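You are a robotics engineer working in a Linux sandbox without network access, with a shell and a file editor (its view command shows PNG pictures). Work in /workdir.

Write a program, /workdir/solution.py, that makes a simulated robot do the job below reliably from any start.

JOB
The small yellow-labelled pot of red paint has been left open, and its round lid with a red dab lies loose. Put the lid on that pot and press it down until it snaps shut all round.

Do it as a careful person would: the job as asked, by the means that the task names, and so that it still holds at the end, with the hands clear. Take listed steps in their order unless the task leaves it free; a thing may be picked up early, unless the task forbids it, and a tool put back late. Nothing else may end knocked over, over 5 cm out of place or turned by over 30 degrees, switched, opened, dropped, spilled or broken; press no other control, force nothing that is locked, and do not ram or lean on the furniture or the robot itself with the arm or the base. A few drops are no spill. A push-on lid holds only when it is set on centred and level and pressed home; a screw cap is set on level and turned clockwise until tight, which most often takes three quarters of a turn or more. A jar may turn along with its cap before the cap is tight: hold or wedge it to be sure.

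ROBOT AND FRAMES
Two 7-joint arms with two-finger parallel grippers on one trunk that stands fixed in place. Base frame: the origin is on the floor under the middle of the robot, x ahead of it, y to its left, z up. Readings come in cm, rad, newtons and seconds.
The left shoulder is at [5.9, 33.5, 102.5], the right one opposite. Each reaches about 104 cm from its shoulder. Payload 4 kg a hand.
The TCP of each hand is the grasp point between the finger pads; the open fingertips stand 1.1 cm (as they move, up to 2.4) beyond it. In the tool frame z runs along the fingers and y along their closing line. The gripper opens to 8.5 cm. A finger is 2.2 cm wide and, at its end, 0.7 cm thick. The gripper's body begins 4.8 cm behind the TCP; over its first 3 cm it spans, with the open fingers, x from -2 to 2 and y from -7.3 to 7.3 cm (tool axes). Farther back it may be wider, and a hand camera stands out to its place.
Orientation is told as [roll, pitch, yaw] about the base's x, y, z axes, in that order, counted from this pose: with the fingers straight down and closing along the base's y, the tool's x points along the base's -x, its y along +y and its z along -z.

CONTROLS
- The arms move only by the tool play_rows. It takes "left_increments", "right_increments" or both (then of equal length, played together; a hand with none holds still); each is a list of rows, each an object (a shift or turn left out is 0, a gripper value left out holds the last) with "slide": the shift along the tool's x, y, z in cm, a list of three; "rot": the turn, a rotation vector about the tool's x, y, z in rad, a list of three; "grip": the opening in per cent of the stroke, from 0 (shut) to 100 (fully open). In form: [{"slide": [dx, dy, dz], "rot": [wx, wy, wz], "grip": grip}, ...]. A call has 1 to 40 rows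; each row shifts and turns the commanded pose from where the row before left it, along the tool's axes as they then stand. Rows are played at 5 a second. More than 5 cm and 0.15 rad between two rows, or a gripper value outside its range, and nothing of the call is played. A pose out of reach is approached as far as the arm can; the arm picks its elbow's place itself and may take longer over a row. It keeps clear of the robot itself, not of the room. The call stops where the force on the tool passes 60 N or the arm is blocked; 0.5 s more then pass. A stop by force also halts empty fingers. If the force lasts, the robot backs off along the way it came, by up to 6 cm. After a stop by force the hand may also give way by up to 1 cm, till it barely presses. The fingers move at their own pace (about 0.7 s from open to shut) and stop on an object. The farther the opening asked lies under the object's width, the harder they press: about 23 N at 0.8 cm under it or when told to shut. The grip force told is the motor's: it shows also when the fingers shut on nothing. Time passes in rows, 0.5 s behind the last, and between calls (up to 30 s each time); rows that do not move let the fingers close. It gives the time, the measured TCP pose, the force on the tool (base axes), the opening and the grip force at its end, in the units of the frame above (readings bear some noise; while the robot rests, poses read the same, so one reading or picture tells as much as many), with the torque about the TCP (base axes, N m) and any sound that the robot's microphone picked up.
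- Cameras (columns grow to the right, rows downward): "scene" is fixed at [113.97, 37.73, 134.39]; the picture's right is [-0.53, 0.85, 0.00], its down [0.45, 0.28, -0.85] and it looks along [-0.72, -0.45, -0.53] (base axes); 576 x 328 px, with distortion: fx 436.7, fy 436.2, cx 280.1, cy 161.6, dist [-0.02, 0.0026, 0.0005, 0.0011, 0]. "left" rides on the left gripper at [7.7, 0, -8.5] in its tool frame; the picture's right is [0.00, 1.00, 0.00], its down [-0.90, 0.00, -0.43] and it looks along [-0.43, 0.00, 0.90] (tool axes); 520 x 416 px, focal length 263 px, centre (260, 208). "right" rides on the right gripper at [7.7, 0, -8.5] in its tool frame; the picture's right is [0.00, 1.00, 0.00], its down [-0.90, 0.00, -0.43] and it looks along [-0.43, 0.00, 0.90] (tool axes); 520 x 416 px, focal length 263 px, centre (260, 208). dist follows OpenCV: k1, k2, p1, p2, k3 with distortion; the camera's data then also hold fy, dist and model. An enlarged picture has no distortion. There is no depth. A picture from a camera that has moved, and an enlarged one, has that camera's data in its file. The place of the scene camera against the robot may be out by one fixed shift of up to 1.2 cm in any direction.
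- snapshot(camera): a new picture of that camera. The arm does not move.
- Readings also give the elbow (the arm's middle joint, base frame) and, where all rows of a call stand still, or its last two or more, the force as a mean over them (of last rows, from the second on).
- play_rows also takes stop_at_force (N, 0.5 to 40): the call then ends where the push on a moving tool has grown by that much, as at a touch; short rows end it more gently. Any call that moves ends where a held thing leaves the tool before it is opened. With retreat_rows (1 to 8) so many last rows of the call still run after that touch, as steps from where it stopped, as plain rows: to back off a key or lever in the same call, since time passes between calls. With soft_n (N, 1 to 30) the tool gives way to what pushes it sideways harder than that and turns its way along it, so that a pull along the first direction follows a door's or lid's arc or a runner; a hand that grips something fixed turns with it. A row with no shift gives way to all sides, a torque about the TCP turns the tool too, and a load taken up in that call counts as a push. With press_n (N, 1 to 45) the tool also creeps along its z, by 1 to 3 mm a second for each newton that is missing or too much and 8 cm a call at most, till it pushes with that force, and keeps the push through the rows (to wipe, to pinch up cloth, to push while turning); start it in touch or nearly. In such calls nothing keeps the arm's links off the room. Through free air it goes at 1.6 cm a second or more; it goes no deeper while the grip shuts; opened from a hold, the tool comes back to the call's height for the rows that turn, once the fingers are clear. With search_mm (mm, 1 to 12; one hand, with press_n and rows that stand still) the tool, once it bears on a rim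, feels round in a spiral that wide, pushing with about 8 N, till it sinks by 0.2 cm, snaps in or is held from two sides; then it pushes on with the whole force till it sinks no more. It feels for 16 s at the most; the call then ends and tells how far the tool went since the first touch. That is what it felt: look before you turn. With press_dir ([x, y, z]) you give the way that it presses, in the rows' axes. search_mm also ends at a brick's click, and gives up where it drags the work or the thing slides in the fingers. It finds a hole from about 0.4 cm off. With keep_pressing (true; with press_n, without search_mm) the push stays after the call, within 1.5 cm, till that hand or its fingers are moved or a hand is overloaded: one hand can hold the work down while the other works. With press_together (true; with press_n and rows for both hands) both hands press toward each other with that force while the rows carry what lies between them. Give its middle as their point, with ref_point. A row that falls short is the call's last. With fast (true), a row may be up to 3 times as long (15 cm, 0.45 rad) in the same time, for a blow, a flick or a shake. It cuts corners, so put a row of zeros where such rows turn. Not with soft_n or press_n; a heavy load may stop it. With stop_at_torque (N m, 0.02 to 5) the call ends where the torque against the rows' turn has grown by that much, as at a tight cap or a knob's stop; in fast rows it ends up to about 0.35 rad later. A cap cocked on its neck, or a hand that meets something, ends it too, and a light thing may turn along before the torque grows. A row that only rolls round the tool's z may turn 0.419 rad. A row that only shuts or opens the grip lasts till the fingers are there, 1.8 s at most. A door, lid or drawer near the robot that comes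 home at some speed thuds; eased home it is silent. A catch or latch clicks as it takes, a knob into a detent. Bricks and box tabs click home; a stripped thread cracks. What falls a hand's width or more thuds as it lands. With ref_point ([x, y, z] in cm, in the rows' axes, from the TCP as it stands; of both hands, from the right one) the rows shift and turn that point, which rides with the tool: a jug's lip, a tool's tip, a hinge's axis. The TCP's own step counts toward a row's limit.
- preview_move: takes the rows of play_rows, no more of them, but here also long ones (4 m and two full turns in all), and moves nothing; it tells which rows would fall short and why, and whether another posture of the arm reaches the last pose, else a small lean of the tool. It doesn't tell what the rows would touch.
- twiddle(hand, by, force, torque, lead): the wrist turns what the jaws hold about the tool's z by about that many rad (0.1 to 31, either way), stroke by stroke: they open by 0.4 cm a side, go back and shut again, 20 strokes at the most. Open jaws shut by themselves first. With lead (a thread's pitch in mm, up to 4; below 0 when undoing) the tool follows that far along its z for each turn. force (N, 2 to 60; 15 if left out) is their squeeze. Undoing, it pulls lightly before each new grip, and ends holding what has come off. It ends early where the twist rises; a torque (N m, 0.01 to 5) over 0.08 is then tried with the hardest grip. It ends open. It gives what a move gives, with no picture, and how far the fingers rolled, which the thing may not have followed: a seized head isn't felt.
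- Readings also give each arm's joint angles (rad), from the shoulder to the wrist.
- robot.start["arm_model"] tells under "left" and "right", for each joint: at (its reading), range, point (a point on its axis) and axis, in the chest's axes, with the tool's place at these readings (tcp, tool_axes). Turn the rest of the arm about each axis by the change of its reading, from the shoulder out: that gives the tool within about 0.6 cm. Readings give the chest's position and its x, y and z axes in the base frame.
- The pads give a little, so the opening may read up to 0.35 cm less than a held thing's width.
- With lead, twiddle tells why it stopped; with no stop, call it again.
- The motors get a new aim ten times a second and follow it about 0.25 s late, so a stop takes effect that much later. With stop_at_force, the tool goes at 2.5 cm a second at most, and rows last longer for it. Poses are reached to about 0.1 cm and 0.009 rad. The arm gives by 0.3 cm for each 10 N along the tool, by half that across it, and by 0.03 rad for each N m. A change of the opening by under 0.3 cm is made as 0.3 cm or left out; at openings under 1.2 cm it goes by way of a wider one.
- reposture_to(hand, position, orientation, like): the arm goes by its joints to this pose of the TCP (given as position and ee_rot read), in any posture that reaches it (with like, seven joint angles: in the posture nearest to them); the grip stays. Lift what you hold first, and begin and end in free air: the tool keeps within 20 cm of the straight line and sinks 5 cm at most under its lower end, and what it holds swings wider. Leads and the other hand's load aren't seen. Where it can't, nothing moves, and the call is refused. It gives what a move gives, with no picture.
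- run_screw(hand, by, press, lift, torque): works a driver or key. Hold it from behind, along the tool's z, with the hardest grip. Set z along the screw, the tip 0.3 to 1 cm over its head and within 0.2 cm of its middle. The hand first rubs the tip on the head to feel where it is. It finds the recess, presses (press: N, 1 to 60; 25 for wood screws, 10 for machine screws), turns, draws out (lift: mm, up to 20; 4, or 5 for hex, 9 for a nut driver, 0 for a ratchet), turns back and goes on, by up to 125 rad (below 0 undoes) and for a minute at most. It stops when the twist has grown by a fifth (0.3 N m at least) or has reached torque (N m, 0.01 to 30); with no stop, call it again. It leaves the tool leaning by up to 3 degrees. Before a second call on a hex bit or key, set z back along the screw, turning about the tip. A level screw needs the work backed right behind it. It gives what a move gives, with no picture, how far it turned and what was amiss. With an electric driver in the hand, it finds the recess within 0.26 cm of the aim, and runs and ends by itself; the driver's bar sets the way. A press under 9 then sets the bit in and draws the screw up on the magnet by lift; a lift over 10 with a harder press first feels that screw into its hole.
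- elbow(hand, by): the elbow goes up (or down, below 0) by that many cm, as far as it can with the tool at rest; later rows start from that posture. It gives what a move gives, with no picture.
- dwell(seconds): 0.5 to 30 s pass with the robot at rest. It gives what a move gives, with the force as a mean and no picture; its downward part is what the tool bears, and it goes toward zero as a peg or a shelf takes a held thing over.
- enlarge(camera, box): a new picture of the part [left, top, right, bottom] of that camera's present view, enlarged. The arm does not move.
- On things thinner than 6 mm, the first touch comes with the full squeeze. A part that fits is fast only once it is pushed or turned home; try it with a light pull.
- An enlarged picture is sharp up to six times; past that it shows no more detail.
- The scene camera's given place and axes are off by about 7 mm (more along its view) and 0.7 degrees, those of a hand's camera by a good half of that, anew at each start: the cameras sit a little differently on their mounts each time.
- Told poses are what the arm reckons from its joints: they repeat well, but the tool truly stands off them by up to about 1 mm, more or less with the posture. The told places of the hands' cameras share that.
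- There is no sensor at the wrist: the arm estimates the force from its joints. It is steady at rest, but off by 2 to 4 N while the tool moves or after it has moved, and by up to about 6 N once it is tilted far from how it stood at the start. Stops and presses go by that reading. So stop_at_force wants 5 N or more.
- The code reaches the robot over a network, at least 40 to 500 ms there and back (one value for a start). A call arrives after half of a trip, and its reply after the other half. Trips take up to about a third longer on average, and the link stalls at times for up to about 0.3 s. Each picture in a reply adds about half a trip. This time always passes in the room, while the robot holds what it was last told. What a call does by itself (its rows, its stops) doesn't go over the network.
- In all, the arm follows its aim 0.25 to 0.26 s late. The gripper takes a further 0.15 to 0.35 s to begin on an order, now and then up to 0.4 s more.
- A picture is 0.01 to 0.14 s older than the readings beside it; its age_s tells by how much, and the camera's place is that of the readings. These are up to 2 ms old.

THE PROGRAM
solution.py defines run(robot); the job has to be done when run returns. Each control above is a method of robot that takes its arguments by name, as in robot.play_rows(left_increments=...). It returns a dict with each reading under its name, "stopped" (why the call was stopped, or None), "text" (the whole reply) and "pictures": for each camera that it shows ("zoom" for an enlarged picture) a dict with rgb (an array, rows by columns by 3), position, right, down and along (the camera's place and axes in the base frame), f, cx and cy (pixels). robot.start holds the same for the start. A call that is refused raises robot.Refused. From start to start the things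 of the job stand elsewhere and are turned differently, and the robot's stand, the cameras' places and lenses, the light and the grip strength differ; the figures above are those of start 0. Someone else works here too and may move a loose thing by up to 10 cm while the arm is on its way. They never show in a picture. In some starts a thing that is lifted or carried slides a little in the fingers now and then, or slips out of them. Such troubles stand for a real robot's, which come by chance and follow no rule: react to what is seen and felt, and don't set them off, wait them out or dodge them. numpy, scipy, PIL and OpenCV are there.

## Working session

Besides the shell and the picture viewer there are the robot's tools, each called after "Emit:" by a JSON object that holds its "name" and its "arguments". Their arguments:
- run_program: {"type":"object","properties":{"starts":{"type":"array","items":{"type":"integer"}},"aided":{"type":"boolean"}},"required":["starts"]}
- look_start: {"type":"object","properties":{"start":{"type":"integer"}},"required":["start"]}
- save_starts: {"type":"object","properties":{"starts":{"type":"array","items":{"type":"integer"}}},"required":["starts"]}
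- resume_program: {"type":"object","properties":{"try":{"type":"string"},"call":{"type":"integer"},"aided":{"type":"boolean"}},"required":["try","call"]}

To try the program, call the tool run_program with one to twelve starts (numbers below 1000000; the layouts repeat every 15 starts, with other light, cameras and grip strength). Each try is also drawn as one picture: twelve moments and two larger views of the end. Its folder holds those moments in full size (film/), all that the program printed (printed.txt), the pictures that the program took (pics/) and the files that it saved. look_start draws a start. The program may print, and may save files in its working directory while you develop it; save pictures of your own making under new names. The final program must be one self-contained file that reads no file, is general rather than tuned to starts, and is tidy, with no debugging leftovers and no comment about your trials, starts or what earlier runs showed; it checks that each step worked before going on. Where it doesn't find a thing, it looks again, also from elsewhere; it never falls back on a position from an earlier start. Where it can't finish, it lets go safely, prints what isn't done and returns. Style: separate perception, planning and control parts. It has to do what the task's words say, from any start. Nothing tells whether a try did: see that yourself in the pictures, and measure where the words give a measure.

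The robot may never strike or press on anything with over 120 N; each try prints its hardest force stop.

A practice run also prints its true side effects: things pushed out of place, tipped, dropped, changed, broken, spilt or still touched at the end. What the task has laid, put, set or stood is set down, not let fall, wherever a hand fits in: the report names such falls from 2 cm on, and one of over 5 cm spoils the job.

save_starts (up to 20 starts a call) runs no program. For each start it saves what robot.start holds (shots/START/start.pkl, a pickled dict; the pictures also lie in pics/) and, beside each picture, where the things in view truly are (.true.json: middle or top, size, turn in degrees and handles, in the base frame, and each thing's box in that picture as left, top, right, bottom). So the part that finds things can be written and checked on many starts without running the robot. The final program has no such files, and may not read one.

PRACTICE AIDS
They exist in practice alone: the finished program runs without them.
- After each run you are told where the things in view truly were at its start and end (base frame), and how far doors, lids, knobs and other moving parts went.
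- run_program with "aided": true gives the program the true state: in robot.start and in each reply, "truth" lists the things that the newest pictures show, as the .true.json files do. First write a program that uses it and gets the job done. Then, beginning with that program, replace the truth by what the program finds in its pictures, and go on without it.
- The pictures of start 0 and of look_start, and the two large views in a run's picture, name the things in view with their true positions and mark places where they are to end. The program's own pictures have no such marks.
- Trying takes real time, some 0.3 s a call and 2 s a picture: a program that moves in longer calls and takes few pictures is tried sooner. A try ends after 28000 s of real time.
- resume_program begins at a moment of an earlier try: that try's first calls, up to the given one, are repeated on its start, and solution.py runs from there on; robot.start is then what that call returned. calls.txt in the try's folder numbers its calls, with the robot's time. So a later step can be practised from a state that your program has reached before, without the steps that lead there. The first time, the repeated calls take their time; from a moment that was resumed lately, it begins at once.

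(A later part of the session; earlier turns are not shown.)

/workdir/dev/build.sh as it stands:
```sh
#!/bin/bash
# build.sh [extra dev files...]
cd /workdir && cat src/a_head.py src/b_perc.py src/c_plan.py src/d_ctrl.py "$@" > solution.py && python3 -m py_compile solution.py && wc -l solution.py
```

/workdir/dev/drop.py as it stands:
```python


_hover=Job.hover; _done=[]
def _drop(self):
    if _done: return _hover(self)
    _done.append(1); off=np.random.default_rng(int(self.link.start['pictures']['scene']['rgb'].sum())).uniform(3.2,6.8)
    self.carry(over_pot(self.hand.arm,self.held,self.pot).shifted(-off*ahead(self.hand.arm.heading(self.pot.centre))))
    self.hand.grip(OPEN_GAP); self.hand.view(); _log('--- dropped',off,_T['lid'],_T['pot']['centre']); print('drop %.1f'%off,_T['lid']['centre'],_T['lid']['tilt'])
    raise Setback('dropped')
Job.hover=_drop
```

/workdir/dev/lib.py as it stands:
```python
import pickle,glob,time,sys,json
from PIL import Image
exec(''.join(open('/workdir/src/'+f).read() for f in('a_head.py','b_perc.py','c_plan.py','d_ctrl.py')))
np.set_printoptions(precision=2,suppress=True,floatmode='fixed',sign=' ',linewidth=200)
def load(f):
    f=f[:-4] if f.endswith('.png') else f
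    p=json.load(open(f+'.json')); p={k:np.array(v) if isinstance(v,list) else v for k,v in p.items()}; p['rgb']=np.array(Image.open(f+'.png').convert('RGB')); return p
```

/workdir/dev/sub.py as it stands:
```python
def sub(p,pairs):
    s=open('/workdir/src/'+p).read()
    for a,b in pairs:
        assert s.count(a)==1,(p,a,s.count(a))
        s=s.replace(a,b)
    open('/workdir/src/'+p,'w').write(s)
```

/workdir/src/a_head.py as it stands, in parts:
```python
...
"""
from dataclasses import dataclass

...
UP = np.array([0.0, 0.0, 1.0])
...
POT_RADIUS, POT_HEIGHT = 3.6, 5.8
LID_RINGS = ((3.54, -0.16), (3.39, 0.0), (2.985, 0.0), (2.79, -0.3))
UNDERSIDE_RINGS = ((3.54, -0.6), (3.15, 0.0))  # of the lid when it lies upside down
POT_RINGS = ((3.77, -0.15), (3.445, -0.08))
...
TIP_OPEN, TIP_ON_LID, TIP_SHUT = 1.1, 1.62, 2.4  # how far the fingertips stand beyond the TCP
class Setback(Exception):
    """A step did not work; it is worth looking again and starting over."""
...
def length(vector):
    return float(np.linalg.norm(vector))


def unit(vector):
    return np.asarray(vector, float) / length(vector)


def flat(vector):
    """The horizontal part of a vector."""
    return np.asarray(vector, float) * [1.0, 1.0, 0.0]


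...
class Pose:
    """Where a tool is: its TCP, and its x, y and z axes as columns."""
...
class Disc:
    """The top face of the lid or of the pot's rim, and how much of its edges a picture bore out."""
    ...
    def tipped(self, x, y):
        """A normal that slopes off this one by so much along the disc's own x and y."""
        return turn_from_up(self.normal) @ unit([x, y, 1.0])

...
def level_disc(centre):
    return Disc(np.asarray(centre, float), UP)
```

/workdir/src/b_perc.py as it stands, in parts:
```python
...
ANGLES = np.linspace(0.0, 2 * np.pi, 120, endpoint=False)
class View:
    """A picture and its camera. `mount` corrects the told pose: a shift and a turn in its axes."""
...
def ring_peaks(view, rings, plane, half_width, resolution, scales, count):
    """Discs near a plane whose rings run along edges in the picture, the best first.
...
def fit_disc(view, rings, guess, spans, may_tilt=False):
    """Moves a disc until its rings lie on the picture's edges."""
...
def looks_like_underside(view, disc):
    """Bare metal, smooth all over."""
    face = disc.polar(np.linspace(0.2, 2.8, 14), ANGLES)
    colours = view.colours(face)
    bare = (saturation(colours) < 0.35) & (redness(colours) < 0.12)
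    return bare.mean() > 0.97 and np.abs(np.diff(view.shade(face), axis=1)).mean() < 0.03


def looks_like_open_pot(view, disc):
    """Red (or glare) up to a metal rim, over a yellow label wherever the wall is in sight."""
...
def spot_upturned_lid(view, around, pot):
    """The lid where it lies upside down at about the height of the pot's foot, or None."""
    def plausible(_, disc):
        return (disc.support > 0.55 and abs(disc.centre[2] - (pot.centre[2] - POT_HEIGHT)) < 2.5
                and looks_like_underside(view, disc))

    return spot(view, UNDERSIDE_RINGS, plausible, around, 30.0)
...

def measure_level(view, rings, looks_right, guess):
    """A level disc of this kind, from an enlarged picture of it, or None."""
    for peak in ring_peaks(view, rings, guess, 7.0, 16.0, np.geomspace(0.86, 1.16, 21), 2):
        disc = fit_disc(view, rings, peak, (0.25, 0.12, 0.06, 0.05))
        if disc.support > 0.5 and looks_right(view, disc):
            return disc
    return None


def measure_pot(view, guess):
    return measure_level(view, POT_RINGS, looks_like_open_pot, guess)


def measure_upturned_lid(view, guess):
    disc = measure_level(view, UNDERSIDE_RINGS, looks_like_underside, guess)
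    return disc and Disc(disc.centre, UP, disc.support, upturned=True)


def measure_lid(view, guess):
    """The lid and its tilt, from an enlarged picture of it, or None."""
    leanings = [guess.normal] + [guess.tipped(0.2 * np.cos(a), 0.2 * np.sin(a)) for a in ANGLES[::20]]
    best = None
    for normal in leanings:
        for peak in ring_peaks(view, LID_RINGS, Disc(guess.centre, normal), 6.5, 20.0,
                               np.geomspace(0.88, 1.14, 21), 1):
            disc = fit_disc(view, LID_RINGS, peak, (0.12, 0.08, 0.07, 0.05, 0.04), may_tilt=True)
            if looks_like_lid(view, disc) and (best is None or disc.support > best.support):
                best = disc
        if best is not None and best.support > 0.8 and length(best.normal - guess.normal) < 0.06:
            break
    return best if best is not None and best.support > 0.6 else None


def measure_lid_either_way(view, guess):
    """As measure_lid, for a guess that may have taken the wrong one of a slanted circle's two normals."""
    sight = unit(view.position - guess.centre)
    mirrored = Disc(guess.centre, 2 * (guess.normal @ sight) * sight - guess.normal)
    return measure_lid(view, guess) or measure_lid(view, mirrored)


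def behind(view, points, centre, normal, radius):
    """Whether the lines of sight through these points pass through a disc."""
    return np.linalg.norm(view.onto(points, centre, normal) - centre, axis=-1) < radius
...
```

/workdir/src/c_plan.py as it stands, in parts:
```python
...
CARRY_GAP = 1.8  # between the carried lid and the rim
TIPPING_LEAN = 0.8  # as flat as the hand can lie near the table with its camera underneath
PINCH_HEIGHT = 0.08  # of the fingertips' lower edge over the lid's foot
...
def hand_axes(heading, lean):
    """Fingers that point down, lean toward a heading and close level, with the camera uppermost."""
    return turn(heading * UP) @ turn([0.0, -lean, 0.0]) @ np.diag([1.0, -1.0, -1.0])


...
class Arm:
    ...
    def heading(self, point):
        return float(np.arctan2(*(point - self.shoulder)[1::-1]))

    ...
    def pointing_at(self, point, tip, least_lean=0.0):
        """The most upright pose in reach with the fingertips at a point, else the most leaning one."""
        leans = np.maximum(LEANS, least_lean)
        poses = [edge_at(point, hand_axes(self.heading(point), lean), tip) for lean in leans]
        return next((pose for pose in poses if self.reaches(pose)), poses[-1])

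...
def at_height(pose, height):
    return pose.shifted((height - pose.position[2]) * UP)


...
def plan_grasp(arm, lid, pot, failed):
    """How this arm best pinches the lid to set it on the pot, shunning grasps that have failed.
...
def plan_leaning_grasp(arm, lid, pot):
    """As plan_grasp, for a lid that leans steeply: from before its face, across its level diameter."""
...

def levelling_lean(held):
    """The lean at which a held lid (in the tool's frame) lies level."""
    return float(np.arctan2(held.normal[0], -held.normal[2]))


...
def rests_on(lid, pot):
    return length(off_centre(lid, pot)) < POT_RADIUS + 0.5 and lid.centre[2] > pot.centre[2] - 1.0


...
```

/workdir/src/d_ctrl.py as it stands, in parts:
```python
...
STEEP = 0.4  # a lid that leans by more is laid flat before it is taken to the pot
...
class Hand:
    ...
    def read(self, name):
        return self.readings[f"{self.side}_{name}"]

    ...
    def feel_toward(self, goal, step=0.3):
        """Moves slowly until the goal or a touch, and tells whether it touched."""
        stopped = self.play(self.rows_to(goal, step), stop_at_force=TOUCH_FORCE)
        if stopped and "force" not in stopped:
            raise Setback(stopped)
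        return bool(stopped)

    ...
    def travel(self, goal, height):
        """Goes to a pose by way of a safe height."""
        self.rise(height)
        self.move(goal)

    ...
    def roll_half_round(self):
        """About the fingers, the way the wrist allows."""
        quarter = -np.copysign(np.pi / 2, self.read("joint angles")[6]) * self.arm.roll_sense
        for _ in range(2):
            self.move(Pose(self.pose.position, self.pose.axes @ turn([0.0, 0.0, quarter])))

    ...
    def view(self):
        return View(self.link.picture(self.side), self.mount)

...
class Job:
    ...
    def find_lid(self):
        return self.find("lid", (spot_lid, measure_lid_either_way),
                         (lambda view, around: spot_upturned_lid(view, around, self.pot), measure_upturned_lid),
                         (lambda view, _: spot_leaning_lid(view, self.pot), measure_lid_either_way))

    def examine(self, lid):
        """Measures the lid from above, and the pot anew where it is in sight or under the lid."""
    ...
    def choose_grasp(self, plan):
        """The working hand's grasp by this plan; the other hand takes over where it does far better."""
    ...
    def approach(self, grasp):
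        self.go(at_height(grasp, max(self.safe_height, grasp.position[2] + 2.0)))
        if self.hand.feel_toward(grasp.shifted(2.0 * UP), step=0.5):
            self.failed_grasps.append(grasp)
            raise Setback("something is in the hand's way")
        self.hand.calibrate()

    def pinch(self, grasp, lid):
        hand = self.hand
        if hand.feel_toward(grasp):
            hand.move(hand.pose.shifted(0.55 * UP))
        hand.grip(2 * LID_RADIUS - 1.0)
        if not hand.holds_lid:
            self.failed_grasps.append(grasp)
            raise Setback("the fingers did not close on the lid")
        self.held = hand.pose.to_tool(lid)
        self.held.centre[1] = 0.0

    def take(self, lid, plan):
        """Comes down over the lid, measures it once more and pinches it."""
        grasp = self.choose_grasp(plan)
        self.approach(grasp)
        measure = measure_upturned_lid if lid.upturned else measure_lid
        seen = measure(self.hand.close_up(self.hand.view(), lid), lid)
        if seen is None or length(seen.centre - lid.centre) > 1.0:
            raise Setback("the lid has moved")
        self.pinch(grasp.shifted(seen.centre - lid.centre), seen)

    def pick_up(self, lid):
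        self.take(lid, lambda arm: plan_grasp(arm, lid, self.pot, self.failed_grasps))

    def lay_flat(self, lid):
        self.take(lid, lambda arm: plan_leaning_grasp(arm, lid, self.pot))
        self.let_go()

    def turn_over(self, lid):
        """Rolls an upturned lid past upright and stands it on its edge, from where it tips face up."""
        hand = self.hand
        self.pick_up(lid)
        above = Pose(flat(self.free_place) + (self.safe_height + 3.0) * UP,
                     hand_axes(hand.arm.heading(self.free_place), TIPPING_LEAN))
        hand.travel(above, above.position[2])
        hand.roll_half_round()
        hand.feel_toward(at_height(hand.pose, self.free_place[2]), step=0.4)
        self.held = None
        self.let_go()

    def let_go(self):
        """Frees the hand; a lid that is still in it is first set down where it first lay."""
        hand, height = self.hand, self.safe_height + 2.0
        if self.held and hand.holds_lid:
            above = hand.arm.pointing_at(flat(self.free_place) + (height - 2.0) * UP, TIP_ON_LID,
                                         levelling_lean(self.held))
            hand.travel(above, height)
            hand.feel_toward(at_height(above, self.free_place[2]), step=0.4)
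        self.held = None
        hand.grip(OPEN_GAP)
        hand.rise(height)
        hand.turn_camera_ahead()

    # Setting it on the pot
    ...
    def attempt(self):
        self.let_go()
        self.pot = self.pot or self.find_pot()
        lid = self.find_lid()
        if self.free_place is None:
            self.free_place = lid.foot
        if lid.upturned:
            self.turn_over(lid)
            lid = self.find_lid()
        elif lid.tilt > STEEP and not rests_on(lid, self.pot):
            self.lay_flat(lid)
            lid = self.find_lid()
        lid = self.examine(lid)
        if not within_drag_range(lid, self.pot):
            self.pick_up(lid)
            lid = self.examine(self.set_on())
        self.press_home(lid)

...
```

Emit:
{"name": "run_program", "arguments": {"starts": [176,177,178,179,180,181,182,183], "aided": true}}

```text
start 176: the program ran to its end; ended at 98 s after 63 calls; force stops 0; side effects: none; picture: runs/025_start176/film.png
truly, at the start (base frame, cm): red paint pot middle [81.8, -15.6, 80.0], turned -59.0 degrees; gift tag middle [83.8, -36.5, 80.8], turned -82.0 degrees; folded apron middle [84.0, -33.6, 79.0], turned -90.0 degrees; plywood board middle [83.3, -32.9, 76.5], turned -93.0 degrees
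truly, at the end (base frame, cm): red paint pot middle [81.8, -15.6, 80.0], turned -59.0 degrees; red paint pot lid middle [81.8, -15.6, 82.9], turned -103.0 degrees; folded apron middle [84.0, -33.6, 79.0], turned -90.0 degrees; plywood board middle [83.3, -32.9, 76.5], turned -93.0 degrees; gift tag middle [83.8, -36.5, 80.8], turned -82.0 degrees
gap 2.9 [78.0, 0.2, 76.9] 11
Starting over: dropped.
Done: the lid was heard to snap, and sits centred and level on the pot.

start 177: the program ran to its end; ended at 88 s after 63 calls; force stops 0; side effects: none; picture: runs/025_start177/film.png
truly, at the start (base frame, cm): red paint pot middle [72.9, -14.6, 80.0], turned -52.0 degrees; red paint pot lid middle [72.0, 7.0, 76.4], turned -90.0 degrees; gift tag middle [73.8, -36.5, 80.8], turned -82.0 degrees; folded apron middle [74.0, -33.6, 79.0], turned -90.0 degrees; plywood board middle [73.3, -32.9, 76.5], turned -93.0 degrees
truly, at the end (base frame, cm): red paint pot middle [72.9, -14.6, 80.0], turned -52.0 degrees; red paint pot lid middle [72.9, -14.6, 83.0], turned -99.0 degrees; folded apron middle [74.0, -33.6, 79.0], turned -90.0 degrees; plywood board middle [73.3, -32.9, 76.5], turned -93.0 degrees; gift tag middle [73.8, -36.5, 80.8], turned -82.0 degrees; flowered beaker middle [94.7, -23.3, 81.1], turned -65.0 degrees; white paint brush middle [97.6, -22.7, 85.9], turned -78.0 degrees
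gap 2.2 [69.7, -0.4, 77.0] 12
Starting over: dropped.
Done: the lid was heard to snap, and sits centred and level on the pot.

start 178: the program ran to its end; ended at 129 s after 91 calls; force stops 0; side effects: none; picture: runs/025_start178/film.png
truly, at the start (base frame, cm): red paint pot middle [83.2, -5.9, 80.0], turned 64.0 degrees; red paint pot lid middle [72.0, 12.0, 76.4], turned -90.0 degrees; gift tag middle [73.8, -31.5, 80.8], turned -82.0 degrees; folded apron middle [74.0, -28.6, 79.0], turned -90.0 degrees; plywood board middle [73.3, -27.9, 76.5], turned -93.0 degrees
truly, at the end (base frame, cm): red paint pot middle [83.2, -5.9, 80.0], turned 64.0 degrees; red paint pot lid middle [83.2, -5.9, 82.9], turned -167.0 degrees; folded apron middle [74.0, -28.6, 79.0], turned -90.0 degrees; gift tag middle [73.8, -31.5, 80.8], turned -82.0 degrees; plywood board middle [73.3, -27.9, 76.5], turned -93.0 degrees; flowered beaker middle [94.7, -18.3, 81.1], turned -65.0 degrees; white paint brush middle [97.6, -17.7, 85.9], turned -78.0 degrees; flowered beaker middle [94.7, -28.8, 81.1], turned -69.0 degrees
gap 3.5 [68.4, 5.9, 76.4] 0
Starting over: dropped.
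Starting over: the fingers did not close on the lid.
Starting over: the fingers did not close on the lid.
Done: the lid was heard to snap, and sits centred and level on the pot.

start 179: the program ran to its end; ended at 115 s after 74 calls; force stops 0; side effects: none; picture: runs/025_start179/film.png
truly, at the start (base frame, cm): red paint pot middle [72.3, -12.9, 80.0], turned -125.0 degrees; gift tag middle [73.8, -36.5, 80.8], turned -82.0 degrees; folded apron middle [74.0, -33.6, 79.0], turned -90.0 degrees; plywood board middle [73.3, -32.9, 76.5], turned -93.0 degrees; red paint pot lid middle [72.0, 7.0, 76.4], turned -90.0 degrees
truly, at the end (base frame, cm): red paint pot middle [72.3, -12.9, 80.0], turned -125.0 degrees; red paint pot lid middle [72.3, -12.9, 82.9], turned -100.0 degrees; folded apron middle [74.0, -33.6, 79.0], turned -90.0 degrees; plywood board middle [73.3, -32.9, 76.5], turned -93.0 degrees; gift tag middle [73.8, -36.5, 80.8], turned -82.0 degrees; flowered beaker middle [94.7, -23.3, 81.1], turned -65.0 degrees; white paint brush middle [97.6, -22.7, 85.9], turned -78.0 degrees
Starting over: stopped in row 6 (right hand): the held thing left the tool; the commanded pose is now the measured one.
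Starting over: stopped in row 5 (right hand): the held thing left the tool; the commanded pose is now the measured one.
Done: the lid was heard to snap, and sits centred and level on the pot.

start 180: the program ran to its end; ended at 118 s after 76 calls; force stops 0; side effects: none; picture: runs/025_start180/film.png
truly, at the start (base frame, cm): red paint pot middle [76.5, -7.2, 80.0], turned -111.0 degrees; red paint pot lid middle [72.0, 7.0, 76.4], turned -90.0 degrees; folded apron middle [74.0, -33.6, 79.0], turned -90.0 degrees; gift tag middle [73.8, -36.5, 80.8], turned -82.0 degrees
truly, at the end (base frame, cm): red paint pot middle [76.7, -7.5, 80.0], turned -111.0 degrees; red paint pot lid middle [76.7, -7.5, 82.9], turned -91.0 degrees; folded apron middle [74.0, -33.6, 79.0], turned -90.0 degrees; plywood board middle [73.3, -32.9, 76.5], turned -93.0 degrees
gap 2.5 [71.2, -0.1, 76.9] 11
Starting over: dropped.
Starting over: the other hand is better placed.
Done: the lid was heard to snap, and sits centred and level on the pot.

start 181: the program ran to its end; ended at 88 s after 66 calls; force stops 0; side effects: none; picture: runs/025_start181/film.png
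truly, at the start (base frame, cm): red paint pot middle [84.9, -17.4, 80.0], turned -103.0 degrees
truly, at the end (base frame, cm): red paint pot middle [84.9, -17.4, 80.0], turned -103.0 degrees; red paint pot lid middle [84.9, -17.4, 83.0], turned -104.0 degrees; folded apron middle [79.1, -38.6, 79.0], turned -90.0 degrees; plywood board middle [78.4, -37.9, 76.5], turned -93.0 degrees; gift tag middle [78.8, -41.5, 80.8], turned -82.0 degrees
gap 2.9 [75.7, -4.6, 76.7] 6
Starting over: dropped.
Done: the lid was heard to snap, and sits centred and level on the pot.

start 182: the program ran to its end; ended at 119 s after 77 calls; force stops 0; side effects: none; picture: runs/025_start182/film.png
truly, at the start (base frame, cm): red paint pot middle [74.7, -15.2, 80.0], turned 19.0 degrees; red paint pot lid middle [72.0, 7.0, 76.4], turned -90.0 degrees
truly, at the end (base frame, cm): red paint pot middle [74.7, -15.2, 80.0], turned 19.0 degrees; red paint pot lid middle [74.7, -15.2, 82.9], turned -164.0 degrees; folded apron middle [74.1, -33.6, 79.0], turned -90.0 degrees; plywood board middle [73.4, -32.9, 76.5], turned -93.0 degrees; gift tag middle [73.8, -36.5, 80.8], turned -82.0 degrees; flowered beaker middle [94.7, -23.3, 81.1], turned -65.0 degrees; white paint brush middle [97.6, -22.7, 85.9], turned -78.0 degrees
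gap 4.0 [69.1, 1.5, 76.4] 0
Starting over: dropped.
Starting over: the fingers did not close on the lid.
Done: the lid was heard to snap, and sits centred and level on the pot.

start 183: the program ran to its end; ended at 90 s after 63 calls; force stops 0; side effects: none; picture: runs/025_start183/film.png
truly, at the start (base frame, cm): red paint pot middle [83.9, -8.5, 80.0], turned 109.0 degrees; red paint pot lid middle [77.0, 7.0, 76.4], turned -90.0 degrees
truly, at the end (base frame, cm): red paint pot middle [83.8, -8.5, 80.0], turned 109.0 degrees; red paint pot lid middle [83.8, -8.5, 82.9], turned -99.0 degrees; folded apron middle [79.0, -33.6, 79.0], turned -90.0 degrees; plywood board middle [78.3, -32.9, 76.5], turned -93.0 degrees; gift tag middle [78.8, -36.5, 80.8], turned -82.0 degrees
gap 2.8 [75.6, 0.0, 76.9] 11
Starting over: dropped.
Done: the lid was heard to snap, and sits centred and level on the pot.
```

```bash
cd /workdir && python3 - <<'E'
import re,glob,numpy as np
rows=[]
for f in sorted(glob.glob('runs/0[12]*/trace.txt')):
    L=[l for l in open(f) if l[0].isdigit()]
    for i,l in enumerate(L):
        if 'grip<pinch' in l:
            m=re.search(r' [rl] p\[(.*?)\] rot\[(.*?)\] F\[(.*?)\] gap ([\d.]+)/(\d+).*lid \[(.*?)\]/(\d+)',l)
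            if not m or float(m[4])<6.5 or int(m[7])>3: continue
            p=eval(m[1]); r=eval(m[2]); lid=eval(m[6]); lean=r[1]
            edge=p[2]-1.62*np.cos(lean)-1.1*np.sin(lean)
            slip=None
            for k in range(i+1,len(L)):
                if 'left the tool' in L[k]: slip=(k-i,L[k].split()[1][:22]); break
                if 'grip<' in L[k]: break
            rows.append((f[5:17],round(lean,2),round(edge-(lid[2]-0.4),2),float(m[4]),int(m[5]),slip))
ok=np.array([r[1:5] for r in rows if not r[5]]); print(len(ok),'ok: mean',ok.mean(0).round(2),'min',ok.min(0),'max',ok.max(0))
for r in rows:
    if r[5]: print(r)
E
```

```text
76 ok: mean [ 0.44  0.04  6.95 28.5 ] min [ 0.35 -0.14  6.91 17.  ] max [ 0.73  0.19  7.   44.  ]
('018_start156', 0.63, np.float64(0.06), 6.96, 31, (1, 'move<rise<go<carry'))
('022_start168', 0.41, np.float64(0.11), 6.96, 20, (12, '_c3<feel_toward<let_go'))
('022_start175', 0.64, np.float64(0.11), 6.97, 34, (1, '_c3<move<rise<go'))
('022_start175', 0.64, np.float64(0.05), 6.97, 41, (2, '_c3<move<go<carry'))
('022_start175', 0.46, np.float64(0.05), 6.92, 41, (10, '_c3<move<let_go'))
('025_start179', 0.36, np.float64(0.12), 6.96, 36, (1, 'move<rise<_drop<set_on'))
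('025_start179', 0.36, np.float64(0.11), 6.96, 35, (1, 'move<rise<go<carry'))
```

```bash
cd /workdir && dev/build.sh dev/trace.py dev/drop.py
```

```text
1102 solution.py
```

Emit:
{"name": "run_program", "arguments": {"starts": [184,185,186,187,188,189,190,191,192,193], "aided": true}}

```text
start 184: the program ran to its end; ended at 142 s after 82 calls; force stops 0; side effects: none; picture: runs/026_start184/film.png
truly, at the start (base frame, cm): red paint pot middle [85.9, -10.1, 80.0], turned -112.0 degrees
truly, at the end (base frame, cm): red paint pot middle [85.9, -10.1, 80.0], turned -111.0 degrees; red paint pot lid middle [85.9, -10.1, 82.9], turned 61.0 degrees; folded apron middle [79.1, -33.6, 79.0], turned -90.0 degrees; plywood board middle [78.4, -32.9, 76.5], turned -93.0 degrees; gift tag middle [78.8, -36.5, 80.8], turned -82.0 degrees
drop 4.3 [76.4, -14.2, 77.5] 180
Starting over: dropped.
Done: the lid was heard to snap, and sits centred and level on the pot.

start 185: the program ran to its end; ended at 135 s after 82 calls; force stops 0; side effects: none; picture: runs/026_start185/film.png
truly, at the start (base frame, cm): red paint pot middle [76.8, -13.3, 80.0], turned 64.0 degrees; gift tag middle [78.8, -36.5, 80.8], turned -82.0 degrees; folded apron middle [79.0, -33.6, 79.0], turned -90.0 degrees; plywood board middle [78.3, -32.9, 76.5], turned -93.0 degrees; red paint pot lid middle [77.0, 7.0, 76.4], turned -90.0 degrees
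truly, at the end (base frame, cm): red paint pot middle [76.7, -13.3, 80.0], turned 64.0 degrees; red paint pot lid middle [76.7, -13.3, 82.9], turned 63.0 degrees; folded apron middle [79.0, -33.6, 79.0], turned -90.0 degrees; plywood board middle [78.3, -32.9, 76.5], turned -93.0 degrees; gift tag middle [78.8, -36.5, 80.8], turned -82.0 degrees
drop 3.4 [67.6, -16.8, 77.5] 180
Starting over: dropped.
Done: the lid was heard to snap, and sits centred and level on the pot.

start 186: the program ran to its end; ended at 161 s after 79 calls; force stops 0; side effects: none; picture: runs/026_start186/film.png
truly, at the start (base frame, cm): red paint pot middle [74.6, -10.7, 80.0], turned -76.0 degrees
truly, at the end (base frame, cm): red paint pot middle [74.6, -10.7, 80.0], turned -76.0 degrees; red paint pot lid middle [76.7, 4.0, 77.1], turned -17.0 degrees; folded apron middle [84.0, -28.6, 79.0], turned -90.0 degrees; gift tag middle [83.8, -31.5, 80.8], turned -82.0 degrees; plywood board middle [83.3, -27.9, 76.5], turned -93.0 degrees
Starting over: stopped in row 6 (right hand): the held thing left the tool; the commanded pose is now the measured one.
drop 4.5 [64.7, -13.5, 76.4] 180
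Starting over: dropped.
Starting over: stopped in row 9 (right hand): the held thing left the tool; the commanded pose is now the measured one.
Starting over: the lid has moved.
Not done: the lid is not shut on the pot, because the lid was not found.

start 187: the program ran to its end; ended at 268 s after 140 calls; force stops 0; side effects: none; picture: runs/026_start187/film.png
truly, at the start (base frame, cm): red paint pot middle [83.2, -12.7, 80.0], turned -69.0 degrees; red paint pot lid middle [72.0, 2.0, 76.4], turned -90.0 degrees
truly, at the end (base frame, cm): red paint pot middle [83.2, -12.7, 80.0], turned -69.0 degrees; red paint pot lid middle [79.1, -13.3, 80.5], turned -75.0 degrees; folded apron middle [74.0, -38.6, 79.0], turned -90.0 degrees; plywood board middle [73.3, -37.9, 76.5], turned -93.0 degrees; gift tag middle [73.8, -41.5, 80.8], turned -82.0 degrees; flowered beaker middle [94.7, -28.3, 81.1], turned -65.0 degrees; white paint brush middle [97.6, -27.7, 85.9], turned -78.0 degrees
drop 4.0 [79.1, -13.3, 80.5] 86
Starting over: dropped.
solution.py:253: RuntimeWarning: invalid value encountered in divide
  kernel += band * np.exp(2j * np.angle(offset)) / (band.sum() * len(rings))
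Starting over: the lid has moved.
Starting over: the lid has moved.
Starting over: the lid has moved.
Starting over: the lid has moved.
Starting over: the lid has moved.
Starting over: the lid has moved.
Starting over: the lid has moved.
Starting over: the lid has moved.
Starting over: the lid has moved.
solution.py:253: RuntimeWarning: overflow encountered in divide
  kernel += band * np.exp(2j * np.angle(offset)) / (band.sum() * len(rings))
Starting over: the lid has moved.
Starting over: the lid has moved.
Not done: the lid is not shut on the pot, because 12 attempts failed.

start 188: the program ran to its end; ended at 161 s after 82 calls; force stops 0; side effects: none; picture: runs/026_start188/film.png
truly, at the start (base frame, cm): red paint pot middle [85.6, -15.0, 80.0], turned -165.0 degrees
truly, at the end (base frame, cm): red paint pot middle [85.6, -15.0, 80.0], turned -165.0 degrees; red paint pot lid middle [85.6, -15.0, 82.9], turned 117.0 degrees; folded apron middle [84.0, -38.6, 79.0], turned -90.0 degrees
drop 4.7 [74.8, -16.4, 77.5] 180
Starting over: dropped.
Done: the lid was heard to snap, and sits centred and level on the pot.

start 189: the program ran to its end; ended at 132 s after 81 calls; force stops 0; side effects: none; picture: runs/026_start189/film.png
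truly, at the start (base frame, cm): red paint pot middle [76.7, -14.7, 80.0], turned -7.0 degrees
truly, at the end (base frame, cm): red paint pot middle [76.8, -14.8, 80.0], turned -7.0 degrees; red paint pot lid middle [76.8, -14.8, 82.9], turned -108.0 degrees; folded apron middle [74.1, -33.6, 79.0], turned -90.0 degrees; plywood board middle [73.3, -32.9, 76.5], turned -93.0 degrees; gift tag middle [73.8, -36.5, 80.8], turned -82.0 degrees; flowered beaker middle [94.7, -23.3, 81.1], turned -65.0 degrees; white paint brush middle [97.6, -22.7, 85.9], turned -78.0 degrees
drop 6.5 [71.3, -16.8, 79.8] 51
Starting over: dropped.
Done: the lid was heard to snap, and sits centred and level on the pot.

start 190: the program ran to its end; ended at 126 s after 80 calls; force stops 0; side effects: none; picture: runs/026_start190/film.png
truly, at the start (base frame, cm): red paint pot middle [85.6, -7.8, 80.0], turned 117.0 degrees
truly, at the end (base frame, cm): red paint pot middle [85.6, -7.8, 80.0], turned 116.0 degrees; red paint pot lid middle [85.6, -7.8, 82.9], turned -135.0 degrees; folded apron middle [84.0, -28.6, 79.0], turned -90.0 degrees; gift tag middle [83.8, -31.5, 80.8], turned -82.0 degrees; plywood board middle [83.3, -27.9, 76.5], turned -93.0 degrees
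drop 6.2 [81.2, -9.0, 80.5] 77
Starting over: dropped.
Done: the lid was heard to snap, and sits centred and level on the pot.

start 191: the program ran to its end; ended at 134 s after 81 calls; force stops 0; side effects: none; picture: runs/026_start191/film.png
truly, at the start (base frame, cm): red paint pot middle [81.8, -15.6, 80.0], turned -59.0 degrees
truly, at the end (base frame, cm): red paint pot middle [81.8, -15.6, 80.0], turned -59.0 degrees; red paint pot lid middle [81.8, -15.6, 82.9], turned -104.0 degrees; folded apron middle [84.0, -33.6, 79.0], turned -90.0 degrees; plywood board middle [83.3, -32.9, 76.5], turned -93.0 degrees; gift tag middle [83.8, -36.5, 80.8], turned -82.0 degrees
Starting over: stopped in row 7 (right hand): the held thing left the tool; the commanded pose is now the measured one.
drop 3.3 [78.5, -16.4, 83.3] 0
Starting over: dropped.
Done: the lid was heard to snap, and sits centred and level on the pot.

start 192: the program ran to its end; ended at 129 s after 78 calls; force stops 0; side effects: none; picture: runs/026_start192/film.png
truly, at the start (base frame, cm): red paint pot middle [72.9, -14.6, 80.0], turned -52.0 degrees; gift tag middle [73.8, -36.5, 80.8], turned -82.0 degrees; folded apron middle [74.0, -33.6, 79.0], turned -90.0 degrees; plywood board middle [73.3, -32.9, 76.5], turned -93.0 degrees; red paint pot lid middle [72.0, 7.0, 76.4], turned -90.0 degrees
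truly, at the end (base frame, cm): red paint pot middle [72.9, -14.6, 80.0], turned -52.0 degrees; red paint pot lid middle [72.9, -14.6, 82.9], turned -118.0 degrees; folded apron middle [74.0, -33.6, 79.0], turned -90.0 degrees; plywood board middle [73.3, -32.9, 76.5], turned -93.0 degrees; gift tag middle [73.8, -36.5, 80.8], turned -82.0 degrees; flowered beaker middle [94.7, -23.3, 81.1], turned -65.0 degrees; white paint brush middle [97.6, -22.7, 85.9], turned -78.0 degrees
drop 6.2 [67.4, -15.9, 79.8] 51
Starting over: dropped.
Done: the lid was heard to snap, and sits centred and level on the pot.

start 193: the program ran to its end; ended at 89 s after 69 calls; force stops 0; side effects: none; picture: runs/026_start193/film.png
truly, at the start (base frame, cm): red paint pot middle [83.2, -5.9, 80.0], turned 64.0 degrees
truly, at the end (base frame, cm): red paint pot middle [83.2, -5.9, 80.0], turned 64.0 degrees; red paint pot lid middle [83.2, -5.9, 82.9], turned -117.0 degrees; folded apron middle [74.0, -28.6, 79.0], turned -90.0 degrees; gift tag middle [73.8, -31.5, 80.8], turned -82.0 degrees; plywood board middle [73.3, -27.9, 76.5], turned -93.0 degrees; flowered beaker middle [94.7, -18.3, 81.1], turned -65.0 degrees; white paint brush middle [97.6, -17.7, 85.9], turned -78.0 degrees; flowered beaker middle [94.7, -28.8, 81.1], turned -69.0 degrees; pink-flecked paint brush middle [97.7, -28.7, 86.2], turned -90.0 degrees
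drop 6.4 [76.0, -7.0, 77.5] 0
Starting over: dropped.
Done: the lid was heard to snap, and sits centred and level on the pot.
```

```bash
cd /workdir && python3 - <<'E'
exec(open('/workdir/dev/sub.py').read())
s=open('src/b_perc.py').read()
a=s.index('def measure_level('); b=s.index('def measure_lid_either_way')
s=s[:a]+'''def measure_pot(view, guess):
    """The pot's rim, from an enlarged picture of it, or None."""
    for peak in ring_peaks(view, POT_RINGS, guess, 7.0, 16.0, np.geomspace(0.86, 1.16, 21), 2):
        disc = fit_disc(view, POT_RINGS, peak, (0.25, 0.12, 0.06, 0.05))
        if disc.support > 0.5 and looks_like_open_pot(view, disc):
            return disc
    return None


def measure_side(view, rings, looks_right, guess, least_support):
    """One side of the lid and its tilt, from an enlarged picture of it, or None."""
    leanings = [guess.normal] + [guess.tipped(0.2 * np.cos(a), 0.2 * np.sin(a)) for a in ANGLES[::20]]
    best = None
    for normal in (normal for normal in leanings if normal @ unit(view.position - guess.centre) > 0.2):
        for peak in ring_peaks(view, rings, Disc(guess.centre, normal), 6.5, 20.0, np.geomspace(0.88, 1.14, 21), 1):
            disc = fit_disc(view, rings, peak, (0.12, 0.08, 0.07, 0.05, 0.04), may_tilt=True)
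            if looks_right(view, disc) and (best is None or disc.support > best.support):
                best = disc
        if best is not None and best.support > 0.8 and length(best.normal - guess.normal) < 0.06:
            break
    return best if best is not None and best.support > least_support else None


def measure_lid(view, guess):
    return measure_side(view, LID_RINGS, looks_like_lid, guess, 0.6)


def measure_upturned_lid(view, guess):
    disc = measure_side(view, UNDERSIDE_RINGS, looks_like_underside, guess, 0.5)
    return disc and replace(disc, upturned=True)


'''+s[b:]
open('src/b_perc.py','w').write(s)
sub('a_head.py',[('import dataclass','import dataclass, replace')])
sub('d_ctrl.py',[
('''    def take(self, lid, plan):
        """Comes down over the lid, measures it once more and pinches it."""
        grasp = self.choose_grasp(plan)
''','''    def pick_up(self, lid):
        """Comes down over the lid, measures it once more and pinches it."""
        grasp = self.choose_grasp(lambda arm: plan_grasp(arm, lid, self.pot, self.failed_grasps))
'''),
('''    def pick_up(self, lid):
        self.take(lid, lambda arm: plan_grasp(arm, lid, self.pot, self.failed_grasps))

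    def lay_flat(self, lid):
        self.take(lid, lambda arm: plan_leaning_grasp(arm, lid, self.pot))
''','''    def lay_flat(self, lid):
        grasp = self.choose_grasp(lambda arm: plan_leaning_grasp(arm, lid, self.pot))
        self.approach(grasp)
        self.pinch(grasp, lid)
'''),
])
E
grep -E "upturned|left the tool" runs/026_start186/trace.txt | sed -E 's/\| pot \[[^]]*\]\/[0-9]+//; s/ p\[.*STOP//' | cut -c1-130 | tail -16; tail -1 runs/026_start186/trace.txt | sed 's/.*|//'
cat > /tmp/t.py <<'E'
exec(open('/workdir/dev/lib.py').read())
import re
for r in ('024_start135','024_start136','026_start186','026_start188'):
    L=open(f'runs/{r}/trace.txt').read().split('\n'); zs=sorted(glob.glob(f'runs/{r}/pics/*zoom.png')); k=-1; mount=np.zeros(6)
    for i,l in enumerate(L):
        if re.match(r'\d+ enlarged',l): k+=1; last=l
        if 'calibrate_mount' in l and 'None' not in l: mount=np.array(l.split('[')[1].strip(' ]').split(),float)
        if 'measure_upturned' in l:
            m=re.search(r'lid (\[.*?\])/(\d+)',last); c=np.array(eval(m[1]))+0.4*UP
            d=measure_upturned_lid(View(load(zs[k]),mount),level_disc(c+[0.2,-0.1,0.2]))
            print(r[4:],zs[k][-12:-9],180-int(m[2]),d and ((d.centre-c).round(2),round(np.degrees(d.tilt),1),round(d.support,2)))
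E
python3 /tmp/t.py
```

```text
22 move<go<carry<measure_rim r and): the held thing left the tool; t  lid [77.5, 3.7, 77.1]/15
      spot_upturned_lid 0.4s [ 64.73 -13.60  76.86] tilt 0.0 s0.73 err [ 0.03 -0.10  0.06]
      measure_upturned_lid 0.2s [ 64.71 -13.61  76.66] tilt 0.0 s0.80 err [ 0.01 -0.11 -0.14]
      measure_upturned_lid 0.2s [ 64.66 -13.52  76.75] tilt 0.0 s0.70 err [-0.04 -0.02 -0.05]
54 move<turn_over r and): the held thing left the tool; t  lid [76.7, 4.0, 77.1]/167
      spot_upturned_lid 0.4s [76.69  3.95 77.40] tilt 0.0 s0.56 err [-0.01 -0.05 -0.10]
      measure_upturned_lid 0.2s [76.67  3.87 77.46] tilt 0.0 s0.56 err [-0.03 -0.13 -0.04]
      measure_upturned_lid 0.2s None
      spot_upturned_lid 0.5s None
      spot_upturned_lid 0.5s None
      spot_upturned_lid 0.4s None
      spot_upturned_lid 0.4s None
      spot_upturned_lid 0.4s None
      spot_upturned_lid 0.5s None
      spot_upturned_lid 0.5s None
 pot [74.6, -10.7, 80.0]/0 lid [76.7, 4.0, 77.1]/167
start135 037 0 (array([-0.09, -0.11, -0.10]), np.float64(1.5), 0.88)
start135 043 0 (array([-0.02, -0.06, -0.13]), np.float64(1.2), 0.88)
start135 052 0 (array([-0.00, -0.09, -0.13]), np.float64(1.0), 0.98)
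start135 057 0 (array([ 0.02, -0.05, -0.11]), np.float64(1.1), 0.85)
start135 065 0 (array([ 0.02, -0.07, -0.19]), np.float64(1.2), 0.91)
start135 071 0 (array([-0.03, -0.05, -0.09]), np.float64(1.0), 0.87)
start135 079 0 (array([-0.04, -0.08, -0.16]), np.float64(1.1), 0.95)
start135 104 0 (array([ 1.03, -0.87,  0.02]), np.float64(1.8), 0.75)
start135 111 0 (array([ 0.04, -0.05, -0.10]), np.float64(1.6), 0.85)
start135 118 0 (array([ 0.11, -0.07,  0.06]), np.float64(1.9), 0.73)
start135 122 0 (array([ 0.07, -0.06, -0.12]), np.float64(2.0), 0.83)
start135 133 0 (array([ 0.11, -0.06,  0.06]), np.float64(1.8), 0.75)
start135 137 0 (array([ 0.01, -0.02, -0.14]), np.float64(2.1), 0.82)
start136 037 0 (array([-0.09,  0.05, -0.17]), np.float64(1.2), 0.77)
start136 043 0 (array([ 0.05,  0.05, -0.27]), np.float64(1.3), 0.97)
start186 057 0 (array([ 0.01, -0.10, -0.19]), np.float64(1.0), 0.83)
start186 062 0 (array([-0.08, -0.02, -0.10]), np.float64(1.6), 0.78)
start186 071 13 (array([-0.04,  0.04, -0.07]), np.float64(11.9), 0.97)
start186 076 13 (array([-0.10,  0.08, -0.03]), np.float64(11.9), 0.83)
start188 039 0 (array([ 0.20,  0.03, -0.16]), np.float64(0.1), 0.91)
start188 045 0 (array([ 0.08,  0.02,  0.00]), np.float64(2.2), 0.98)
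```

```bash
cd /workdir && python3 - <<'E'
exec(open('/workdir/dev/sub.py').read())
sub('b_perc.py',[
('def measure_side(view, rings, looks_right, guess, least_support):','def measure_side(view, rings, looks_right, guess):'),
('best.support > least_support','best.support > 0.6'),
('looks_like_lid, guess, 0.6)','looks_like_lid, guess)'),
('looks_like_underside, guess, 0.5)','looks_like_underside, guess)'),
('''        return (disc.support > 0.55 and abs(disc.centre[2] - (pot.centre[2] - POT_HEIGHT)) < 2.5
                and looks_like_underside(view, disc))
''','''        return abs(disc.centre[2] - (pot.centre[2] - POT_HEIGHT)) < 2.5 and looks_like_underside(view, disc)
''')])
E
cat > /tmp/t.py <<'E'
exec(open('/workdir/dev/lib.py').read().replace("for f in(","for f in(") )
from multiprocessing import Pool
cv2.setNumThreads(1)
src=open('/workdir/src/b_perc.py').read(); a=src.index('def measure_side'); b=src.index('def measure_lid(')
exec(src[a:b].replace('best.support > 0.6','best.support > 0.0'))
pot=level_disc([74.6,-10.7,82.85])
for f in sorted(glob.glob('runs/026_start186/pics/*_right.png'))[-9:]:
    d=spot_upturned_lid(View(load(f)),np.array([78,0,79.]),pot); print(f[-13:-10],d and (d.centre,round(d.support,2)),end='; ')
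def job(f):
    v=View(load(f)); ray=v.axes@np.r_[(v.size/2-v.middle)/v.focal,1]; c=v.position+ray*(77.2-v.position[2])/ray[2]
    d=measure_upturned_lid(v,level_disc(c)); return f,d and round(d.support,2)
fs=[]
for r in glob.glob('runs/017_*')+glob.glob('runs/022_start16[689]')+glob.glob('runs/022_start17[235]'):
    L=open(r+'/trace.txt').read().split('\n'); zs=sorted(glob.glob(r+'/pics/*zoom.png')); k=-1
    for l in L:
        if 'enlarged<' in l and l[0].isdigit(): k+=1
        if ('measure_pot' in l or 'measure_lid' in l) and 'None' in l or 'calibrate_mount' in l: fs.append(zs[k])
fs+=sorted(glob.glob('runs/020_start[1-3]00?/pics/*zoom.png'))
with Pool(2) as p: res=p.map(job,fs)
print('\n',len(fs),sorted([r for r in res if r[1]],key=lambda r:-r[1])[:5])
E
python3 /tmp/t.py
```

```text
070 (array([ 77.45,   3.93,  76.67]), 0.58); 075 None; 080 (array([ 77.66,   4.06,  76.51]), 0.41); 083 None; 086 (array([ 78.17,   4.15,  75.00]), 0.51); 089 (array([ 77.25,   4.23,  77.66]), 0.52); 092 (array([ 77.96,   4.34,  75.29]), 0.5); 095 (array([ 78.37,   3.82,  75.98]), 0.49); 098 None; 
 57 [('runs/022_start172/pics/051_zoom.png', 0.23)]
```

```bash
cd /workdir && dev/build.sh dev/trace.py; grep -B1 -m1 -e "--- dropped" runs/026_start187/trace.txt | cut -c1-40
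```

```text
1089 solution.py
27 view<_drop<set_on | pot [83.2, -12.7,
--- dropped 3.985944191238186 {'name': '
```

Emit:
{"name": "resume_program", "arguments": {"try": "026_start186", "call": 56, "aided": true}}

```text
start 186: the program ran to its end; ended at 199 s after 61 calls; force stops 0; side effects: none; picture: runs/027_start186/film.png
truly, at the start (base frame, cm): red paint pot middle [74.6, -10.7, 80.0], turned -76.0 degrees
truly, at the end (base frame, cm): red paint pot middle [74.6, -10.7, 80.0], turned -76.0 degrees; red paint pot lid middle [74.6, -10.7, 82.9], turned 67.0 degrees; folded apron middle [84.0, -28.6, 79.0], turned -90.0 degrees; gift tag middle [83.8, -31.5, 80.8], turned -82.0 degrees; plywood board middle [83.3, -27.9, 76.5], turned -93.0 degrees
Done: the lid was heard to snap, and sits centred and level on the pot.
```

Emit:
{"name": "resume_program", "arguments": {"try": "026_start187", "call": 30, "aided": true}}

```text
start 187: the program ran to its end; ended at 313 s after 122 calls; force stops 0; side effects: none; picture: runs/028_start187/film.png
truly, at the start (base frame, cm): red paint pot middle [83.2, -12.7, 80.0], turned -69.0 degrees; red paint pot lid middle [72.0, 2.0, 76.4], turned -90.0 degrees
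truly, at the end (base frame, cm): red paint pot middle [85.8, -12.1, 80.0], turned -75.0 degrees; red paint pot lid middle [85.8, -12.1, 82.9], turned -132.0 degrees; folded apron middle [74.0, -38.6, 79.0], turned -90.0 degrees; plywood board middle [73.3, -37.9, 76.5], turned -93.0 degrees; gift tag middle [73.8, -41.5, 80.8], turned -82.0 degrees; flowered beaker middle [94.7, -28.3, 81.1], turned -65.0 degrees; white paint brush middle [97.6, -27.7, 85.9], turned -78.0 degrees
truly, parts that move: left screen wing turns from -100 (shut) to 100 (open) degrees: -34.7 at the start, -34.7 to -34.7 on the way, -34.7 at the end
Starting over: the fingers did not close on the lid.
Starting over: the fingers did not close on the lid.
Done: the lid was heard to snap, and sits centred and level on the pot.
```

```bash
cd /workdir && python3 - <<'E'
import re
prev=None
for l in open('runs/028_start187/trace.txt'):
    m=re.search(r'\| pot (\S.*?\])/\d+ lid (.*)',l)
    if m and l[0].isdigit() and (m[1],m[2])!=prev and ('p[' in l):
        print(re.sub(r' F\[.*?\]| STOP[^|]*',lambda x:' STOP ' if 'STOP' in x[0] else '',l.strip())[:175]); prev=(m[1],m[2])
        if l.split()[0].isdigit() and int(l.split()[0])>75: break
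E
```

```text
1 move<begin_with l p[42.0, 38.04, 105.99] rot[0.0, 0.0, 0.0] gap 8.50/0 | pot [83.2, -12.7, 80.0]/0 lid [79.1, -13.3, 80.5]/86
17 grip<pinch<lay_flat r p[78.63, -13.64, 81.19] rot[0.004, 0.792, -2.838] gap 6.86/23 | pot [83.2, -12.7, 80.0]/0 lid [79.1, -13.5, 80.5]/86
18 move<rise<let_go<lay_flat r p[78.58, -13.66, 88.66] rot[0.004, 0.792, -2.838] gap 6.86/24 | pot [83.2, -12.7, 80.0]/0 lid [79.1, -13.5, 88.0]/86
19 move<let_go<lay_flat r p[79.91, -13.29, 88.48] rot[-0.003, 0.364, -2.88] gap 6.86/24 | pot [83.2, -12.7, 80.0]/0 lid [80.1, -13.2, 87.7]/61
20 feel_toward<let_go<lay_flat r p[79.85, -13.27, 80.88] rot[0.002, 0.363, -2.873] gap 6.86/23 | pot [85.3, -12.3, 80.0]/0 lid [80.0, -13.2, 80.1]/61
21 grip<let_go<lay_flat r p[79.87, -13.31, 80.7] rot[0.002, 0.358, -2.873] gap 8.46/0 | pot [85.3, -12.3, 80.0]/0 lid [80.1, -13.3, 80.1]/61
38 grip<pinch<pick_up r p[78.68, -13.67, 82.34] rot[0.028, 1.503, -2.848] gap 6.01/1 | pot [85.4, -12.2, 80.0]/0 lid [80.1, -13.0, 80.1]/60
50 move<rise<let_go<lay_flat r p[79.53, -13.1, 88.43] rot[0.003, 0.804, -2.897] gap 6.86/24 | pot [85.4, -12.2, 80.0]/0 lid [80.1, -12.9, 88.1]/60
51 move<let_go<lay_flat r p[79.89, -13.33, 88.39] rot[-0.002, 0.36, -2.875] gap 6.86/24 | pot [85.4, -12.2, 80.0]/0 lid [80.3, -13.2, 87.8]/34
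52 feel_toward<let_go<lay_flat r p[79.88, -13.33, 82.71] rot[-0.002, 0.368, -2.874] gap 6.86/24 STOP | pot [85.5, -12.1, 80.0]/0 lid [80.3, -13.2, 82.1]/37
53 grip<let_go<lay_flat r p[79.83, -13.36, 82.68] rot[0.004, 0.358, -2.873] gap 8.50/0 | pot [85.5, -12.1, 80.0]/0 lid [80.4, -13.1, 80.1]/62
70 grip<pinch<pick_up r p[79.03, -13.49, 82.63] rot[-1.347, 0.888, 1.654] gap 6.04/0 | pot [85.5, -12.1, 80.0]/0 lid [80.3, -13.0, 80.1]/62
78 grip<pinch<lay_flat r p[79.76, -13.14, 80.48] rot[-0.01, 0.796, -2.834] gap 6.86/23 | pot [85.5, -12.1, 80.0]/0 lid [80.3, -13.0, 80.1]/61
```

```bash
cd /workdir && python3 - <<'E'
exec(open('/workdir/dev/sub.py').read())
sub('c_plan.py',[
('''def levelling_lean(held):''','''def clear_of(pot, place):
    """The nearest place to this one with room for the hand and the lid beside the pot."""
    away = flat(place - pot.centre)
    return place + max(0.0, ELBOW_ROOM - length(away)) * unit(away)


def levelling_lean(held):'''.replace('ELBOW_ROOM','HAND_ROOM')),
('''TIPPING_LEAN =''','''HAND_ROOM = 13.0  # from the pot's middle to a place where the lid is laid down
TIPPING_LEAN ='''),
])
sub('d_ctrl.py',[
('''        hand = self.hand
        self.pick_up(lid)
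        above = Pose(flat(self.free_place) + (self.safe_height + 3.0) * UP,
                     hand_axes(hand.arm.heading(self.free_place), TIPPING_LEAN))
        hand.travel(above, above.position[2])
        hand.roll_half_round()
        hand.feel_toward(at_height(hand.pose, self.free_place[2]), step=0.4)
        self.held = None
        self.let_go()
''','''        self.pick_up(lid)
        hand, place, height = self.hand, clear_of(self.pot, self.free_place), self.safe_height + 3.0
        hand.travel(Pose(flat(place) + height * UP, hand_axes(hand.arm.heading(place), TIPPING_LEAN)), height)
        hand.roll_half_round()
        hand.feel_toward(at_height(hand.pose, place[2]), step=0.4)
        self.held = None
        self.let_go()

    def lid_face_up(self):
        """Finds the lid, and rights it where it lies upside down or leans on something."""
        for _ in range(4):
            lid = self.find_lid()
            if self.free_place is None:
                self.free_place = lid.foot
            if lid.upturned:
                self.turn_over(lid)
            elif lid.tilt > STEEP and not rests_on(lid, self.pot):
                self.lay_flat(lid)
            else:
                return lid
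        raise Setback("the lid would not lie face up")
'''),
('''            above = hand.arm.pointing_at(flat(self.free_place) + (height - 2.0) * UP, TIP_ON_LID,
                                         levelling_lean(self.held))
            hand.travel(above, height)
            hand.feel_toward(at_height(above, self.free_place[2]), step=0.4)
''','''            place = clear_of(self.pot, self.free_place)
            above = hand.arm.pointing_at(flat(place) + (height - 2.0) * UP, TIP_ON_LID, levelling_lean(self.held))
            hand.travel(above, height)
            hand.feel_toward(at_height(above, place[2]), step=0.4)
'''),
('''        lid = self.find_lid()
        if self.free_place is None:
            self.free_place = lid.foot
        if lid.upturned:
            self.turn_over(lid)
            lid = self.find_lid()
        elif lid.tilt > STEEP and not rests_on(lid, self.pot):
            self.lay_flat(lid)
            lid = self.find_lid()
        lid = self.examine(lid)
''','''        lid = self.examine(self.lid_face_up())
'''),
])
E
dev/build.sh dev/trace.py
```

```text
1099 solution.py
```

Emit:
{"name": "resume_program", "arguments": {"try": "026_start187", "call": 30, "aided": true}}

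```text
start 187: the program ran to its end; ended at 132 s after 58 calls; force stops 0; side effects: none; picture: runs/029_start187/film.png
truly, at the start (base frame, cm): red paint pot middle [83.2, -12.7, 80.0], turned -69.0 degrees; red paint pot lid middle [72.0, 2.0, 76.4], turned -90.0 degrees
truly, at the end (base frame, cm): red paint pot middle [83.1, -12.7, 80.0], turned -69.0 degrees; red paint pot lid middle [83.1, -12.7, 82.9], turned -104.0 degrees; folded apron middle [74.0, -38.6, 79.0], turned -90.0 degrees; plywood board middle [73.3, -37.9, 76.5], turned -93.0 degrees; gift tag middle [73.8, -41.5, 80.8], turned -82.0 degrees; flowered beaker middle [94.7, -28.3, 81.1], turned -65.0 degrees; white paint brush middle [97.6, -27.7, 85.9], turned -78.0 degrees
truly, parts that move: left screen wing turns from -100 (shut) to 100 (open) degrees: -34.7 at the start, -34.7 to -34.7 on the way, -34.7 at the end
Done: the lid was heard to snap, and sits centred and level on the pot.
```

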